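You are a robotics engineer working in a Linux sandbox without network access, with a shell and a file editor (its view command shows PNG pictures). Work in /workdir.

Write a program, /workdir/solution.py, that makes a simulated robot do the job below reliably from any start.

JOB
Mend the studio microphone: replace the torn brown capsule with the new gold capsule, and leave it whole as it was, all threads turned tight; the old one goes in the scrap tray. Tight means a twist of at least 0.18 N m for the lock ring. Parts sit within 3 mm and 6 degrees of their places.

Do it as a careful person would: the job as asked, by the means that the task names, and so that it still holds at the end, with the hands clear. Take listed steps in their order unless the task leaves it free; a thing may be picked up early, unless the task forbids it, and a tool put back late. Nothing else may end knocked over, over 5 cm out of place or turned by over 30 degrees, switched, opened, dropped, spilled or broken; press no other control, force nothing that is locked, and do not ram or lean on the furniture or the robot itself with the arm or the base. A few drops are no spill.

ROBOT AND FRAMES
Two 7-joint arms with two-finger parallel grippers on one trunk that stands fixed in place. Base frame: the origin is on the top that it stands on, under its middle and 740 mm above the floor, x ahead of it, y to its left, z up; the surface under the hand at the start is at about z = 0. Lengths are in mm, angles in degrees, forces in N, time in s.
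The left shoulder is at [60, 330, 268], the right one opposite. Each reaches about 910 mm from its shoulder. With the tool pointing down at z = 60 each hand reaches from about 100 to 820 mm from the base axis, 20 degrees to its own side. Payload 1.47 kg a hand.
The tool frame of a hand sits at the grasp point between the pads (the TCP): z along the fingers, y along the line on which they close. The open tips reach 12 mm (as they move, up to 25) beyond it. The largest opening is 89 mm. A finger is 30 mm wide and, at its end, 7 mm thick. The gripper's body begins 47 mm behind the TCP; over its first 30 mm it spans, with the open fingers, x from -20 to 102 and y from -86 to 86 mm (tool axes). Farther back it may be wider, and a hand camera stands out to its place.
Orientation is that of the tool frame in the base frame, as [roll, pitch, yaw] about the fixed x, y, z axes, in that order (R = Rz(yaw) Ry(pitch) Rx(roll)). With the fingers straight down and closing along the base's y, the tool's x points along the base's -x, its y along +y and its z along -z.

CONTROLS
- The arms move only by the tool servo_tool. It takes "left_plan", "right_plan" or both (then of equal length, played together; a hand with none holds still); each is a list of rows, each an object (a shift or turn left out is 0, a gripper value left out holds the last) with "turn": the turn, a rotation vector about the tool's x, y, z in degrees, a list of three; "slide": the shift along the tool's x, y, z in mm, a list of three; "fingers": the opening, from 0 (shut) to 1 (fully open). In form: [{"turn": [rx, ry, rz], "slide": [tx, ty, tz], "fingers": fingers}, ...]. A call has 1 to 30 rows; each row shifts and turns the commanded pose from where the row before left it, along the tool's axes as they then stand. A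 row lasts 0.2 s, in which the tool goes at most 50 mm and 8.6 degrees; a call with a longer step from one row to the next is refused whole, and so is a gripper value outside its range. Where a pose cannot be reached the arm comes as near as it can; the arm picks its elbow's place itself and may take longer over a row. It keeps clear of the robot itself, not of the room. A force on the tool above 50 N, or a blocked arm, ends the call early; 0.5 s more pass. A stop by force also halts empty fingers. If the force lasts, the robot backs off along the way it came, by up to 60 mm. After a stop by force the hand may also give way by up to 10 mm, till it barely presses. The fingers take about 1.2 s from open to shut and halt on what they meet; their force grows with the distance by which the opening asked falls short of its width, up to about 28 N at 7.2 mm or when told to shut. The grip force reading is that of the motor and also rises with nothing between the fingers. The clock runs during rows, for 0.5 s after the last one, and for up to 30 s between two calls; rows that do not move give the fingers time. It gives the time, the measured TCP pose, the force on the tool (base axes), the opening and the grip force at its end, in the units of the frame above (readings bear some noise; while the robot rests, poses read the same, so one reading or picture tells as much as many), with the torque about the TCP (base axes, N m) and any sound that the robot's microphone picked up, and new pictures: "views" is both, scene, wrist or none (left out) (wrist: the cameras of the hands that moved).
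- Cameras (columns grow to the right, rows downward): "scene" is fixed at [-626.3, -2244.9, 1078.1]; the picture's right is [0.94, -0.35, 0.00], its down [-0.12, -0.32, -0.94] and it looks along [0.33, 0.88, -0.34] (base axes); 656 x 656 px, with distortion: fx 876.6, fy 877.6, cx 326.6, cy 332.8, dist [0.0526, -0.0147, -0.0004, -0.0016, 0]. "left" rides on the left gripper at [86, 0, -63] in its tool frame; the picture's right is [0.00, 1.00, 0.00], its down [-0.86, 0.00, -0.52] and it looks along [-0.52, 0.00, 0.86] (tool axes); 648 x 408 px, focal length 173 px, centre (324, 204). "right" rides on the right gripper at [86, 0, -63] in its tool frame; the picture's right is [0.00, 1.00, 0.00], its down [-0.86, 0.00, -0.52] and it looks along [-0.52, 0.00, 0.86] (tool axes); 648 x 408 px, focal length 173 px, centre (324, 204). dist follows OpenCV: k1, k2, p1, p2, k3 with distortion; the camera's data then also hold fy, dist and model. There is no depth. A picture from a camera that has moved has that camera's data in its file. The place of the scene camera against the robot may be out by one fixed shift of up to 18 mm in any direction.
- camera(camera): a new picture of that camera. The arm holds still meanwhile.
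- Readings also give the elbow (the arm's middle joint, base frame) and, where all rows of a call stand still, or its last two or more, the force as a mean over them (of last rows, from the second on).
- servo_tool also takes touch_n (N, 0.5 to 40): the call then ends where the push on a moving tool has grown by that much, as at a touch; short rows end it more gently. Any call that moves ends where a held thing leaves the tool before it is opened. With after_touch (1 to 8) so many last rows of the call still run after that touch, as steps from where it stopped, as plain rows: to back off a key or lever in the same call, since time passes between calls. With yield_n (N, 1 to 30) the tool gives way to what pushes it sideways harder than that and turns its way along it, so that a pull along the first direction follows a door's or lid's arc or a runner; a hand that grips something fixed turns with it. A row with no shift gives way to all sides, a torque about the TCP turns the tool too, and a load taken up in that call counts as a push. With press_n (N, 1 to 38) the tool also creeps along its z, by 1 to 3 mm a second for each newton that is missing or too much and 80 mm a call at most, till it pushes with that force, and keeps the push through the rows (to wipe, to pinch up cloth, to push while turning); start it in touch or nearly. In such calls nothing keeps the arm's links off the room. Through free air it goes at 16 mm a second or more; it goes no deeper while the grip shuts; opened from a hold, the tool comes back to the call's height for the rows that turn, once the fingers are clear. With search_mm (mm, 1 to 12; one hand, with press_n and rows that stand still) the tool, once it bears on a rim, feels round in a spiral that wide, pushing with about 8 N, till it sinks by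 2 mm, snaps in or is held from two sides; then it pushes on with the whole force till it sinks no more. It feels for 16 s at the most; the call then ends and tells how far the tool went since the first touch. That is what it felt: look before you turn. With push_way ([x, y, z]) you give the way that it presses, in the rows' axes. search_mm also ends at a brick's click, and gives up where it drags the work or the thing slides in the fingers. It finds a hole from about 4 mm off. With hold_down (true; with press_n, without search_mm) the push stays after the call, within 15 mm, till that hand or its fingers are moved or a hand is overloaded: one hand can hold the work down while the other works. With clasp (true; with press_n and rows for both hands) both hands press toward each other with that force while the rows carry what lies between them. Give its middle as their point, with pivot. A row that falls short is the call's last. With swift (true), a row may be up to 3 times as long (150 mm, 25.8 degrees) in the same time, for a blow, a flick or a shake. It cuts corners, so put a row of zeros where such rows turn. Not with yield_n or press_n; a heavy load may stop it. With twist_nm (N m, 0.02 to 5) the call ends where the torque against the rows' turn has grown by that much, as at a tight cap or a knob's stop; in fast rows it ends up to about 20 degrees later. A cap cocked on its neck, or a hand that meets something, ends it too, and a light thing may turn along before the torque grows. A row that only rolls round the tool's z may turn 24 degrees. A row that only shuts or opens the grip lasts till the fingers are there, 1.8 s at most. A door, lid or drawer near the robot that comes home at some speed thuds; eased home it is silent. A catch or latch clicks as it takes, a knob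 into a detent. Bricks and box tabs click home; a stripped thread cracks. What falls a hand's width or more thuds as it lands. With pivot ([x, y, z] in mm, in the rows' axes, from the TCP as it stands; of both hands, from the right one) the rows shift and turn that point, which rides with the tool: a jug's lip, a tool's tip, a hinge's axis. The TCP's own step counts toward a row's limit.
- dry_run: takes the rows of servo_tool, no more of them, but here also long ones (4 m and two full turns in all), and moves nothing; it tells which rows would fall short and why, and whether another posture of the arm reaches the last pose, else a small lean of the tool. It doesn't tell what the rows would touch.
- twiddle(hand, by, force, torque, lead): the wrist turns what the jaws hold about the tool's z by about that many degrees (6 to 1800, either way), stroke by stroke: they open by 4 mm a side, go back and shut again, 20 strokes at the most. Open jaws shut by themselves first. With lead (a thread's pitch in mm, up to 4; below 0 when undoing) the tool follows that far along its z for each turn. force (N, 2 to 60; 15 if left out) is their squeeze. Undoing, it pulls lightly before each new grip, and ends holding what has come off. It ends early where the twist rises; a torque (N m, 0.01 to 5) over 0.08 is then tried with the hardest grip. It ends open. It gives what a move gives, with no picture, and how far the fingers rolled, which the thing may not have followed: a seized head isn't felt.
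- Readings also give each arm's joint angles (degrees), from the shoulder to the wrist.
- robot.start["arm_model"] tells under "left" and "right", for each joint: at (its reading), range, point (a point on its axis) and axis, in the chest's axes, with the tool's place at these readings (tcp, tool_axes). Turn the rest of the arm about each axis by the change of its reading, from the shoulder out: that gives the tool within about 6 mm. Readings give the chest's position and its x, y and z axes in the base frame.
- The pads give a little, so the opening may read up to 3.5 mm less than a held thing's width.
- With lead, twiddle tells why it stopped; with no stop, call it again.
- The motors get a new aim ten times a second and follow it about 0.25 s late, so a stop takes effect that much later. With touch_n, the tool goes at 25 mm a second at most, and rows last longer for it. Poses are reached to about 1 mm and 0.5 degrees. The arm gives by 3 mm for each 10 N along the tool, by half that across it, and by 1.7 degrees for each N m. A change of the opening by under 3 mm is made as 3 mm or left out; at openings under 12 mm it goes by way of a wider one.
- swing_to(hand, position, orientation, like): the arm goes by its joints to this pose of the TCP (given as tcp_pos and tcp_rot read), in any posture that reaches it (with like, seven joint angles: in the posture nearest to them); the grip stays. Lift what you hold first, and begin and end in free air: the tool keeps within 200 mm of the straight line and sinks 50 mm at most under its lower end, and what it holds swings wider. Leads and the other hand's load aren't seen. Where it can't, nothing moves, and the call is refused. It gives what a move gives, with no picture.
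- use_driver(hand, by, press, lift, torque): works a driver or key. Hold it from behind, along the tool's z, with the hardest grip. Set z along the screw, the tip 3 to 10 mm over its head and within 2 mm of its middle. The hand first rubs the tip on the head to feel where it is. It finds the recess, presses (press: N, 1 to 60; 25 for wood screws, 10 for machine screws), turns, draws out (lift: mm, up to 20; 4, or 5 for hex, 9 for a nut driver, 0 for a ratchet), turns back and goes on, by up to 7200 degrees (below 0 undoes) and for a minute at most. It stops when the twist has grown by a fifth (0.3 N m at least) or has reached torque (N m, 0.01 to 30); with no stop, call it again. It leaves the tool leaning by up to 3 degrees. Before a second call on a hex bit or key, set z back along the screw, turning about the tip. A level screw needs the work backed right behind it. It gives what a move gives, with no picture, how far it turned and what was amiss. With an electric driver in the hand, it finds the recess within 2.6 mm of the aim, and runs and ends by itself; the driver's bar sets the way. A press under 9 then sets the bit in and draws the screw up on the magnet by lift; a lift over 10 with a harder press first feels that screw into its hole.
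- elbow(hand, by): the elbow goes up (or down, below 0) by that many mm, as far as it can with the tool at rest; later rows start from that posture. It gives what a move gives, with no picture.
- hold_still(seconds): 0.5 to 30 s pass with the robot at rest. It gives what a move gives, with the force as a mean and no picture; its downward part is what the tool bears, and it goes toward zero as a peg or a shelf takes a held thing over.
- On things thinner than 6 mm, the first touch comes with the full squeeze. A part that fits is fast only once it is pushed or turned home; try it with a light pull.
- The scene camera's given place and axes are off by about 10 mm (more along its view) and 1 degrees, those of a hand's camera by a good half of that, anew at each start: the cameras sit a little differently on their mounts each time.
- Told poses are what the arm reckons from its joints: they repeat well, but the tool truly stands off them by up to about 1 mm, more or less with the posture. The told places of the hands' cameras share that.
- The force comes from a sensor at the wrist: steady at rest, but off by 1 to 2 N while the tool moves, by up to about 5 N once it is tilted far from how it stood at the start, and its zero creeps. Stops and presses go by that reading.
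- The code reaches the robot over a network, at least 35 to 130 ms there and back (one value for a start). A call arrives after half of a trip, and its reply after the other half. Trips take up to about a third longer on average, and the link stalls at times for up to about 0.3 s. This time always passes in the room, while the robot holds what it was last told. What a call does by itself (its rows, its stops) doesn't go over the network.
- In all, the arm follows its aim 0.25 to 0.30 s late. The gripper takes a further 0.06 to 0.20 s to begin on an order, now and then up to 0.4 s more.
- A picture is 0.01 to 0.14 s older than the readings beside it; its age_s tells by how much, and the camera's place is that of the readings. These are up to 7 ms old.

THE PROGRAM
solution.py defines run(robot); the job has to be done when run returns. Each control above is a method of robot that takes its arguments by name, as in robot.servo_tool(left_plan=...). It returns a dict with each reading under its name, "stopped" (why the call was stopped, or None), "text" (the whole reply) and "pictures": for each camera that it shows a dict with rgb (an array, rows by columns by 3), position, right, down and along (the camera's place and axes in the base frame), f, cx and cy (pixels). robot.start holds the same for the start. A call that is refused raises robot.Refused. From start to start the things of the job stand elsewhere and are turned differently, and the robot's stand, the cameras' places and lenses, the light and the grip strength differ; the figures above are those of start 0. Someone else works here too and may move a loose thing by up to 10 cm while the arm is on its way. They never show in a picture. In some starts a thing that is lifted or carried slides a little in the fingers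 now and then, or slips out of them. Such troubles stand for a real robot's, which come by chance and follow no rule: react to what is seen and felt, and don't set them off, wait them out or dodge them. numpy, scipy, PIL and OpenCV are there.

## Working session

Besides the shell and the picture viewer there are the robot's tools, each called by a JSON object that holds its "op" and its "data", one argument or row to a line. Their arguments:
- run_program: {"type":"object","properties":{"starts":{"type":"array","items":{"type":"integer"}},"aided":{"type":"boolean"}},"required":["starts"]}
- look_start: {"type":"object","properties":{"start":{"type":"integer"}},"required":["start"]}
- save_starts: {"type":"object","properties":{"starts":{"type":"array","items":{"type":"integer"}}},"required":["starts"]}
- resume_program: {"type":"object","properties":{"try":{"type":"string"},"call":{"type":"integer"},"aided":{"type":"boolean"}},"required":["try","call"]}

Start 0 reads:
clock: 0.0
left_tcp_pos: [369.4, 279.0, 378.3]
left_tcp_rot: [-180.0, 0.0, 180.0]
left_ft_force: [0.0, 0.0, 0.0]
left_moment: [0.01, 0.01, 0.0]
left_gripper_width: 88.9
left_grasp_force: 0.1
left_joint angles: [71.1, -44.6, -37.2, 118.9, -25.4, 98.3, -141.2]
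left_elbow: [33.0, 507.0, 506.0]
right_tcp_pos: [383.1, -81.8, 399.7]
right_tcp_rot: [-180.0, 0.0, 179.9]
right_ft_force: [0.0, 0.0, 0.0]
right_moment: [0.0, 0.0, 0.0]
right_gripper_width: 88.9
right_grasp_force: 0.0
right_joint angles: [41.2, -12.1, -3.1, 101.5, -0.7, 90.6, -141.8]
right_elbow: [53.9, -339.0, 566.0]
chest position: [-0.1, -0.2, 268.0]
chest axes: [[1.0, -0.0002, 0.0], [0.0002, 1.0, 0.0], [0.0, 0.0, 1.0]]
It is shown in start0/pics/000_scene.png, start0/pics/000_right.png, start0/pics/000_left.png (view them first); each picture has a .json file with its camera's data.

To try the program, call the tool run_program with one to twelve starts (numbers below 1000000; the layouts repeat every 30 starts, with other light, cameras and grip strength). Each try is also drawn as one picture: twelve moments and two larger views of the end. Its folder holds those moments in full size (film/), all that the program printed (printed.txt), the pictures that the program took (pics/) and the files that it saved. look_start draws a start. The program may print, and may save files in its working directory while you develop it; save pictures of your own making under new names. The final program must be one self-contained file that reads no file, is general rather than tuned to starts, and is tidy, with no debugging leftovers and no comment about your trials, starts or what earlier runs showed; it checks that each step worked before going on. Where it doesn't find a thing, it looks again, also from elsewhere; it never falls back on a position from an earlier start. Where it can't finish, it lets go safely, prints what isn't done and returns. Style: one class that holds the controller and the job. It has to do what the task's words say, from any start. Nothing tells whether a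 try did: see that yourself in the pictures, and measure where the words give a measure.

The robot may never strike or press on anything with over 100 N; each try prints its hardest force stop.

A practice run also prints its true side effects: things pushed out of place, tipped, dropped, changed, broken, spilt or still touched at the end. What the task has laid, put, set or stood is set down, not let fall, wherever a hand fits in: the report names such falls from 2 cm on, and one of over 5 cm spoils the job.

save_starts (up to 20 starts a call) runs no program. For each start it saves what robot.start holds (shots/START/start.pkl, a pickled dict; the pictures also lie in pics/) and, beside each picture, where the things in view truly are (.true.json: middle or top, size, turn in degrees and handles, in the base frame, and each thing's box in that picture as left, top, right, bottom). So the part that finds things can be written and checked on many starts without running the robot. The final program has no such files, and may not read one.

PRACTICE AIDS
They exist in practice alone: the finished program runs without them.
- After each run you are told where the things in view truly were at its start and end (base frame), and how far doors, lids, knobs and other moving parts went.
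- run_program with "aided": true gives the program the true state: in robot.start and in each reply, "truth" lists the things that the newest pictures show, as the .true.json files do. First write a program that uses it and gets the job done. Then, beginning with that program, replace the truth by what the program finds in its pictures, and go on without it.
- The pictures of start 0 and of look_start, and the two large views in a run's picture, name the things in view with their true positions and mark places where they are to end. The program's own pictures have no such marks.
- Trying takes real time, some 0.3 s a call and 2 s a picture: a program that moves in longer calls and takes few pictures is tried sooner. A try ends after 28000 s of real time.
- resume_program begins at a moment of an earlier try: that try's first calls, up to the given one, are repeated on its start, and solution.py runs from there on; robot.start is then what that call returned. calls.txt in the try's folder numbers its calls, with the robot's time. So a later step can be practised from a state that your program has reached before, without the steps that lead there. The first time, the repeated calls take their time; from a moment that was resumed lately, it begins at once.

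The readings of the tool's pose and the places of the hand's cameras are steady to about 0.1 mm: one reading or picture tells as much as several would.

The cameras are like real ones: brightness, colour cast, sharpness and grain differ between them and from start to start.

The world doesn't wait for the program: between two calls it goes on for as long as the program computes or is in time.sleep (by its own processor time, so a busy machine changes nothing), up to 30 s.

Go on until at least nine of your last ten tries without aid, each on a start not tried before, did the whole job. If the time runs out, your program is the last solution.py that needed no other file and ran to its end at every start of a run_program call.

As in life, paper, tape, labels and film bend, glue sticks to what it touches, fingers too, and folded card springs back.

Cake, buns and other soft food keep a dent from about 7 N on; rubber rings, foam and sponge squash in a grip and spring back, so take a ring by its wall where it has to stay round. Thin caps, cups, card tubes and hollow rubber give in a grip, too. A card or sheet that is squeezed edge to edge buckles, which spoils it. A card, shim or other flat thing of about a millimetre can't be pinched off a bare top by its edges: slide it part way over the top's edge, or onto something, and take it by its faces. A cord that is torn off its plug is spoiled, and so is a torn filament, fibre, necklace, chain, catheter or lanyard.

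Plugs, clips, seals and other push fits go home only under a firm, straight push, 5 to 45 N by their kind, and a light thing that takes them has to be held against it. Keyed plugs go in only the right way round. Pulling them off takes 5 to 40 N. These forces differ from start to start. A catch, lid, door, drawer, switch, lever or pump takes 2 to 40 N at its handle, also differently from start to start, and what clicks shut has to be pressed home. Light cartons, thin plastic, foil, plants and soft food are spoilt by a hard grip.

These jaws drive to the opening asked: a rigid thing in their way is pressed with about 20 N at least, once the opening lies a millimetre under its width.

```bash
cd /workdir; ls -laR . | head -50; cat start0/pics/*.json; nproc; free -g
```

```text
.:
total 16
drwxr-xr-x  4 agent agent 4096 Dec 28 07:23 .
drwxr-xr-x 22 root  root  4096 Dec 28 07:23 ..
drwxr-xr-x  2 agent agent 4096 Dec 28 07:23 pics
drwxr-xr-x  3 agent agent 4096 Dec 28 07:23 start0

./pics:
total 8
drwxr-xr-x 2 agent agent 4096 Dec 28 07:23 .
drwxr-xr-x 4 agent agent 4096 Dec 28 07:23 ..

./start0:
total 12
drwxr-xr-x 3 agent agent 4096 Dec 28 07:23 .
drwxr-xr-x 4 agent agent 4096 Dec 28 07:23 ..
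drwxr-xr-x 2 agent agent 4096 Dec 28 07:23 pics

./start0/pics:
total 1284
drwxr-xr-x 2 agent agent   4096 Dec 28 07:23 .
drwxr-xr-x 3 agent agent   4096 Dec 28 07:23 ..
-rw-r--r-- 1 agent agent    190 Jan  1  1970 000_left.json
-rw-r--r-- 1 agent agent 309278 Jan  1  1970 000_left.png
-rw-r--r-- 1 agent agent    193 Jan  1  1970 000_right.json
-rw-r--r-- 1 agent agent 323156 Jan  1  1970 000_right.png
-rw-r--r-- 1 agent agent    275 Jan  1  1970 000_scene.json
-rw-r--r-- 1 agent agent 657012 Jan  1  1970 000_scene.png
{"position": [283.0, 278.6, 442.0], "right": [-0.0002, 1.0, 0.0006], "down": [0.856, -0.0002, 0.517], "along": [0.5171, 0.0006, -0.856], "f": 173.0, "cx": 324.0, "cy": 204.0, "age_s": 0.044}{"position": [296.4, -81.5, 462.5], "right": [0.0013, 1.0, 0.0005], "down": [0.8565, -0.0013, 0.5162], "along": [0.5162, -0.0002, -0.8565], "f": 173.0, "cx": 324.0, "cy": 204.0, "age_s": 0.023}{"position": [-626.3, -2244.9, 1078.1], "right": [0.936, -0.352, 0.0], "down": [-0.1198, -0.3184, -0.9404], "along": [0.331, 0.8802, -0.3402], "f": 876.6, "cx": 326.6, "cy": 332.8, "fy": 877.6, "dist": [0.0526, -0.0147, -0.0004, -0.0016, 0], "model": "radial", "age_s": 0.04}2
               total        used        free      shared  buff/cache   available
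Mem:               3           0           3           0           0           3
Swap:              0           0           0
```

View /workdir/start0/pics/000_scene.png

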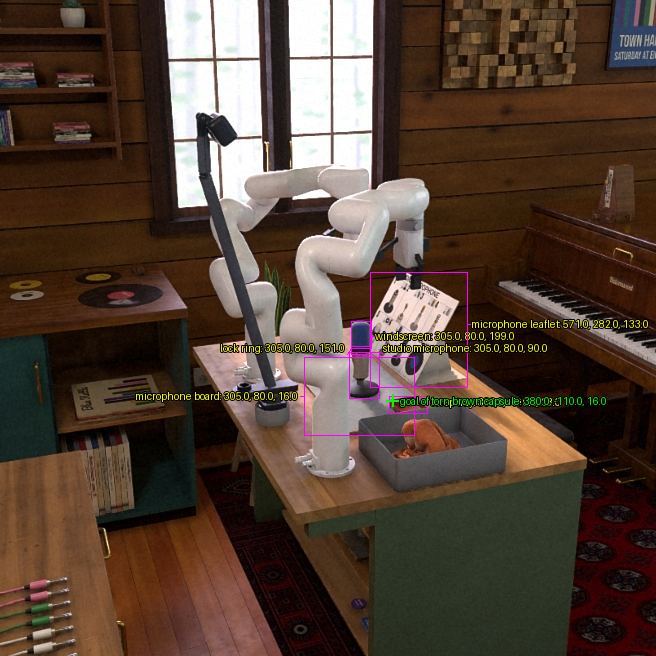

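View /workdir/start0/pics/000_right.png

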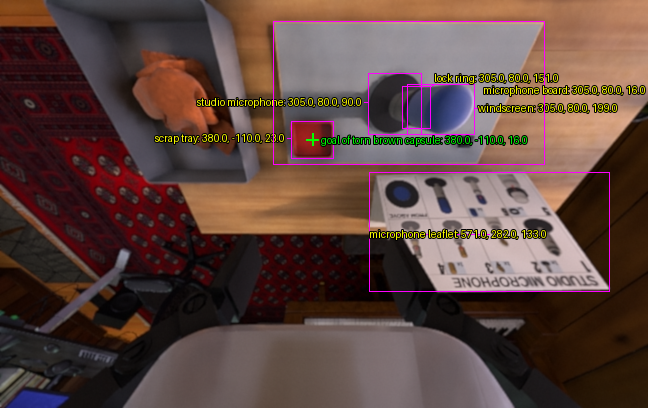

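View /workdir/start0/pics/000_left.png

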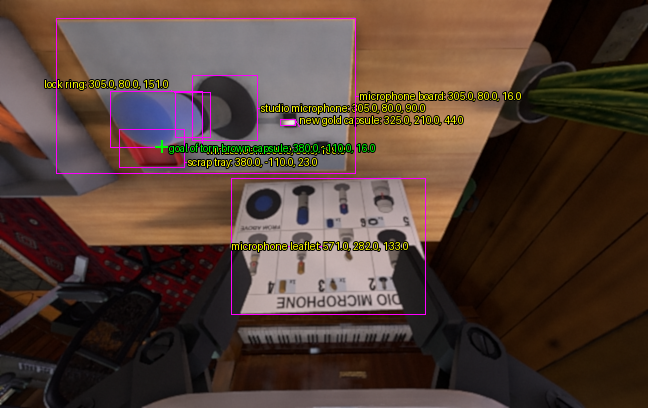

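{"op": "save_starts", "data": {
  "starts": [0,1,2,3,4,5,6,7,8,9,10,11,12,13,14,15,16,17,18,19]
}}

```text
shots/0: start.pkl, pics/000_scene.true.json, pics/000_right.true.json, pics/000_left.true.json
shots/1: start.pkl, pics/000_scene.true.json, pics/000_right.true.json, pics/000_left.true.json
shots/2: start.pkl, pics/000_scene.true.json, pics/000_right.true.json, pics/000_left.true.json
shots/3: start.pkl, pics/000_scene.true.json, pics/000_right.true.json, pics/000_left.true.json
shots/4: start.pkl, pics/000_scene.true.json, pics/000_right.true.json, pics/000_left.true.json
shots/5: start.pkl, pics/000_scene.true.json, pics/000_right.true.json, pics/000_left.true.json
shots/6: start.pkl, pics/000_scene.true.json, pics/000_right.true.json, pics/000_left.true.json
shots/7: start.pkl, pics/000_scene.true.json, pics/000_right.true.json, pics/000_left.true.json
shots/8: start.pkl, pics/000_scene.true.json, pics/000_right.true.json, pics/000_left.true.json
shots/9: start.pkl, pics/000_scene.true.json, pics/000_right.true.json, pics/000_left.true.json
shots/10: start.pkl, pics/000_scene.true.json, pics/000_right.true.json, pics/000_left.true.json
shots/11: start.pkl, pics/000_scene.true.json, pics/000_right.true.json, pics/000_left.true.json
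shots/12: start.pkl, pics/000_scene.true.json, pics/000_right.true.json, pics/000_left.true.json
shots/13: start.pkl, pics/000_scene.true.json, pics/000_right.true.json, pics/000_left.true.json
shots/14: start.pkl, pics/000_scene.true.json, pics/000_right.true.json, pics/000_left.true.json
shots/15: start.pkl, pics/000_scene.true.json, pics/000_right.true.json, pics/000_left.true.json
shots/16: start.pkl, pics/000_scene.true.json, pics/000_right.true.json, pics/000_left.true.json
shots/17: start.pkl, pics/000_scene.true.json, pics/000_right.true.json, pics/000_left.true.json
shots/18: start.pkl, pics/000_scene.true.json, pics/000_right.true.json, pics/000_left.true.json
shots/19: start.pkl, pics/000_scene.true.json, pics/000_right.true.json, pics/000_left.true.json
```

```bash
cd /workdir; cat shots/0/pics/000_*.true.json; echo; python3 -c "
import pickle
d=pickle.load(open('shots/0/start.pkl','rb'))
for k,v in d.items():
    if k=='pictures':
        for c,p in v.items(): print(c,{a:(b if a!='rgb' else b.shape) for a,b in p.items()})
    else: print(k,':',v)
"; python3 -V; python3 -c "import cv2,scipy,numpy;print(cv2.__version__,scipy.__version__,numpy.__version__)"; pip list 2>/dev/null
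```

```text
{"time_s": 0.0, "things": [{"name": "windscreen", "centre": [305.0, 80.0, 199.0], "size": [58.0, 58.0, 73.0], "yaw": -90.0, "tilt": 0, "foot_top_z": [162.0, 235.0], "box": [110, 91, 202, 147]}, {"name": "new gold capsule", "centre": [325.0, 210.0, 44.0], "size": [28.0, 8.0, 43.0], "yaw": -90.0, "tilt": 0, "foot_top_z": [22.0, 65.0], "box": [280, 119, 295, 125]}, {"name": "lock ring", "centre": [305.0, 80.0, 151.0], "size": [58.0, 58.0, 16.0], "yaw": -90.0, "tilt": 0, "foot_top_z": [143.0, 159.0], "box": [175, 92, 210, 137]}, {"name": "mic scrap", "top": [380.0, -110.0, 16.0], "size": [94.0, 79.0], "yaw": -90.0}, {"name": "microphone leaflet", "centre": [571.0, 282.0, 133.0], "size": [420.0, 193.0, 265.0], "yaw": -88.0, "tilt": 0, "foot_top_z": [0.0, 265.0], "box": [231, 178, 425, 314]}, {"name": "studio microphone", "centre": [305.0, 80.0, 90.0], "size": [120.0, 120.0, 156.0], "yaw": -90.0, "tilt": 0, "foot_top_z": [12.0, 168.0], "box": [192, 75, 257, 140]}, {"name": "scrap tray", "centre": [380.0, -110.0, 23.0], "size": [100.0, 85.0, 22.0], "yaw": -90.0, "tilt": 0, "foot_top_z": [12.0, 34.0], "box": [119, 129, 184, 167]}, {"name": "microphone board", "centre": [305.0, 80.0, 16.0], "size": [520.0, 280.0, 31.0], "yaw": -90.0, "tilt": 0, "foot_top_z": [0.0, 31.0], "box": [56, 18, 355, 173]}]}{"time_s": 0.0, "things": [{"name": "windscreen", "centre": [305.0, 80.0, 199.0], "size": [58.0, 58.0, 73.0], "yaw": -90.0, "tilt": 0, "foot_top_z": [162.0, 235.0], "box": [407, 84, 474, 134]}, {"name": "new gold capsule", "centre": [325.0, 210.0, 44.0], "size": [28.0, 8.0, 43.0], "yaw": -90.0, "tilt": 0, "foot_top_z": [22.0, 65.0]}, {"name": "lock ring", "centre": [305.0, 80.0, 151.0], "size": [58.0, 58.0, 16.0], "yaw": -90.0, "tilt": 0, "foot_top_z": [143.0, 159.0], "box":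 [402, 86, 430, 128]}, {"name": "mic scrap", "top": [380.0, -110.0, 16.0], "size": [94.0, 79.0], "yaw": -90.0}, {"name": "microphone leaflet", "centre": [571.0, 282.0, 133.0], "size": [420.0, 193.0, 265.0], "yaw": -88.0, "tilt": 0, "foot_top_z": [0.0, 265.0], "box": [369, 172, 609, 291]}, {"name": "studio microphone", "centre": [305.0, 80.0, 90.0], "size": [120.0, 120.0, 156.0], "yaw": -90.0, "tilt": 0, "foot_top_z": [12.0, 168.0], "box": [368, 73, 421, 134]}, {"name": "scrap tray", "centre": [380.0, -110.0, 23.0], "size": [100.0, 85.0, 22.0], "yaw": -90.0, "tilt": 0, "foot_top_z": [12.0, 34.0], "box": [291, 121, 333, 158]}, {"name": "microphone board", "centre": [305.0, 80.0, 16.0], "size": [520.0, 280.0, 31.0], "yaw": -90.0, "tilt": 0, "foot_top_z": [0.0, 31.0], "box": [273, 21, 544, 164]}]}{"time_s": 0.0, "things": [{"name": "windscreen", "centre": [305.0, 80.0, 199.0], "size": [58.0, 58.0, 73.0], "yaw": -90.0, "tilt": 0, "foot_top_z": [162.0, 235.0], "box": [351, 321, 371, 348]}, {"name": "new gold capsule", "centre": [325.0, 210.0, 44.0], "size": [28.0, 8.0, 43.0], "yaw": -90.0, "tilt": 0, "foot_top_z": [22.0, 65.0]}, {"name": "lock ring", "centre": [305.0, 80.0, 151.0], "size": [58.0, 58.0, 16.0], "yaw": -90.0, "tilt": 0, "foot_top_z": [143.0, 159.0], "box": [351, 346, 370, 354]}, {"name": "mic scrap", "top": [380.0, -110.0, 16.0], "size": [94.0, 79.0], "yaw": -90.0}, {"name": "microphone leaflet", "centre": [571.0, 282.0, 133.0], "size": [420.0, 193.0, 265.0], "yaw": -88.0, "tilt": 0, "foot_top_z": [0.0, 265.0], "box": [370, 272, 467, 387]}, {"name": "studio microphone", "centre": [305.0, 80.0, 90.0], "size": [120.0, 120.0, 156.0], "yaw": -90.0, "tilt": 0, "foot_top_z": [12.0, 168.0], "box": [349, 352, 379, 398]}, {"name": "scrap tray", "centre": [380.0, -110.0, 23.0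], "size": [100.0, 85.0, 22.0], "yaw": -90.0, "tilt": 0, "foot_top_z": [12.0, 34.0], "box": [389, 396, 427, 413]}, {"name": "microphone board", "centre": [305.0, 80.0, 16.0], "size": [520.0, 280.0, 31.0], "yaw": -90.0, "tilt": 0, "foot_top_z": [0.0, 31.0], "box": [304, 357, 414, 435]}]}
stopped : None
text : clock: 0.0
left_tcp_pos: [369.4, 279.0, 378.3]
left_tcp_rot: [-180.0, 0.0, 180.0]
left_ft_force: [0.0, 0.0, 0.0]
left_moment: [0.01, 0.01, 0.0]
left_gripper_width: 88.9
left_grasp_force: 0.1
left_joint angles: [71.1, -44.6, -37.2, 118.9, -25.4, 98.3, -141.2]
left_elbow: [33.0, 507.0, 506.0]
right_tcp_pos: [383.1, -81.8, 399.7]
right_tcp_rot: [-180.0, 0.0, 179.9]
right_ft_force: [0.0, 0.0, 0.0]
right_moment: [0.0, 0.0, 0.0]
right_gripper_width: 88.9
right_grasp_force: 0.0
right_joint angles: [41.2, -12.1, -3.1, 101.5, -0.7, 90.6, -141.8]
right_elbow: [53.9, -339.0, 566.0]
chest position: [-0.1, -0.2, 268.0]
chest axes: [[1.0, -0.0002, 0.0], [0.0002, 1.0, 0.0], [0.0, 0.0, 1.0]]
clock : 0.0
left_tcp_pos : [369.4, 279.0, 378.3]
left_tcp_rot : [-180.0, 0.0, 180.0]
left_ft_force : [0.0, 0.0, 0.0]
left_moment : [0.01, 0.01, 0.0]
left_gripper_width : 88.9
left_grasp_force : 0.1
left_joint angles : [71.1, -44.6, -37.2, 118.9, -25.4, 98.3, -141.2]
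left_elbow : [33.0, 507.0, 506.0]
right_tcp_pos : [383.1, -81.8, 399.7]
right_tcp_rot : [-180.0, 0.0, 179.9]
right_ft_force : [0.0, 0.0, 0.0]
right_moment : [0.0, 0.0, 0.0]
right_gripper_width : 88.9
right_grasp_force : 0.0
right_joint angles : [41.2, -12.1, -3.1, 101.5, -0.7, 90.6, -141.8]
right_elbow : [53.9, -339.0, 566.0]
chest position : [-0.1, -0.2, 268.0]
chest axes : [[1.0, -0.0002, 0.0], [0.0002, 1.0, 0.0], [0.0, 0.0, 1.0]]
scene {'position': array([ -626.3, -2244.9,  1078.1]), 'right': array([ 0.936, -0.352,  0.   ]), 'down': array([-0.1198, -0.3184, -0.9404]), 'along': array([ 0.331 ,  0.8802, -0.3402]), 'f': 876.6, 'cx': 326.6, 'cy': 332.8, 'fy': 877.6, 'dist': array([ 0.0526, -0.0147, -0.0004, -0.0016,  0.    ]), 'model': 'radial', 'age_s': 0.04, 'rgb': (656, 656, 3)}
right {'position': array([296.4, -81.5, 462.5]), 'right': array([1.3e-03, 1.0e+00, 5.0e-04]), 'down': array([ 0.8565, -0.0013,  0.5162]), 'along': array([ 5.162e-01, -2.000e-04, -8.565e-01]), 'f': 173.0, 'cx': 324.0, 'cy': 204.0, 'age_s': 0.023, 'rgb': (408, 648, 3)}
left {'position': array([283. , 278.6, 442. ]), 'right': array([-2.e-04,  1.e+00,  6.e-04]), 'down': array([ 8.56e-01, -2.00e-04,  5.17e-01]), 'along': array([ 5.171e-01,  6.000e-04, -8.560e-01]), 'f': 173.0, 'cx': 324.0, 'cy': 204.0, 'age_s': 0.044, 'rgb': (408, 648, 3)}
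arm_model : {'left': {'at': [71.09, -44.61, -37.17, 118.94, -25.42, 98.33, -141.17], 'range': [[-175.0, 175.0], [-116.0, 118.0], [-175.0, 175.0], [-3.0, 181.0], [-175.0, 175.0], [-95.0, 178.0], [-175.0, 175.0]], 'point': [[60.0, 330.0, 0.0], [60.0, 330.0, 0.0], [-6.7, 524.7, 208.6], [33.0, 506.8, 238.0], [310.0, 326.8, 357.0], [310.0, 326.8, 357.0], [369.3, 279.2, 260.0]], 'axis': [[0.0, 0.0, -1.0], [0.946, 0.324, 0.0], [0.2276, -0.6644, -0.7119], [0.6145, 0.6651, -0.4243], [-0.7712, 0.6198, -0.1453], [0.6264, 0.7795, 0.0004], [-0.0005, -0.0001, 1.0]], 'slides': [False, False, False, False, False, False, False], 'tcp': [369.4, 279.2, 110.2], 'tool_axes': [[-1.0, -0.0008, -0.0005], [-0.0008, 1.0, 0.0001], [0.0005, 0.0001, -1.0]]}, 'right': {'at': [41.18, -12.13, -3.11, 101.51, -0.66, 90.63, -141.82], 'range': [[-175.0, 175.0], [-116.0, 118.0], [-175.0, 175.0], [-3.0, 181.0], [-175.0, 175.0], [-95.0, 178.0], [-175.0, 175.0]], 'point': [[60.0, -330.0, 0.0], [60.0, -330.0, 0.0], [13.7, -370.5, 286.5], [54.1, -338.9, 297.5], [323.4, -128.7, 378.6], [323.4, -128.7, 378.6], [383.2, -81.8, 281.6]], 'axis': [[0.0, 0.0, 1.0], [-0.6584, 0.7526, 0.0], [-0.1581, -0.1383, 0.9777], [-0.6175, 0.7865, 0.0114], [0.7866, 0.6174, 0.0105], [-0.6175, 0.7866, -0.0001], [-0.0004, -0.0004, -1.0]], 'slides': [False, False, False, False, False, False, False], 'tcp': [383.1, -81.8, 131.8], 'tool_axes': [[-1.0, 0.0009, 0.0004], [0.0009, 1.0, -0.0004], [-0.0004, -0.0004, -1.0]]}}
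Python 3.13.15
4.12.0 1.16.1 2.3.5
```

{"op": "save_starts", "data": {
  "starts": [20,21,22,23,24,25,26,27,28,29]
}}

```text
shots/20: start.pkl, pics/000_scene.true.json, pics/000_right.true.json, pics/000_left.true.json
shots/21: start.pkl, pics/000_scene.true.json, pics/000_right.true.json, pics/000_left.true.json
shots/22: start.pkl, pics/000_scene.true.json, pics/000_right.true.json, pics/000_left.true.json
shots/23: start.pkl, pics/000_scene.true.json, pics/000_right.true.json, pics/000_left.true.json
shots/24: start.pkl, pics/000_scene.true.json, pics/000_right.true.json, pics/000_left.true.json
shots/25: start.pkl, pics/000_scene.true.json, pics/000_right.true.json, pics/000_left.true.json
shots/26: start.pkl, pics/000_scene.true.json, pics/000_right.true.json, pics/000_left.true.json
shots/27: start.pkl, pics/000_scene.true.json, pics/000_right.true.json, pics/000_left.true.json
shots/28: start.pkl, pics/000_scene.true.json, pics/000_right.true.json, pics/000_left.true.json
shots/29: start.pkl, pics/000_scene.true.json, pics/000_right.true.json, pics/000_left.true.json
```

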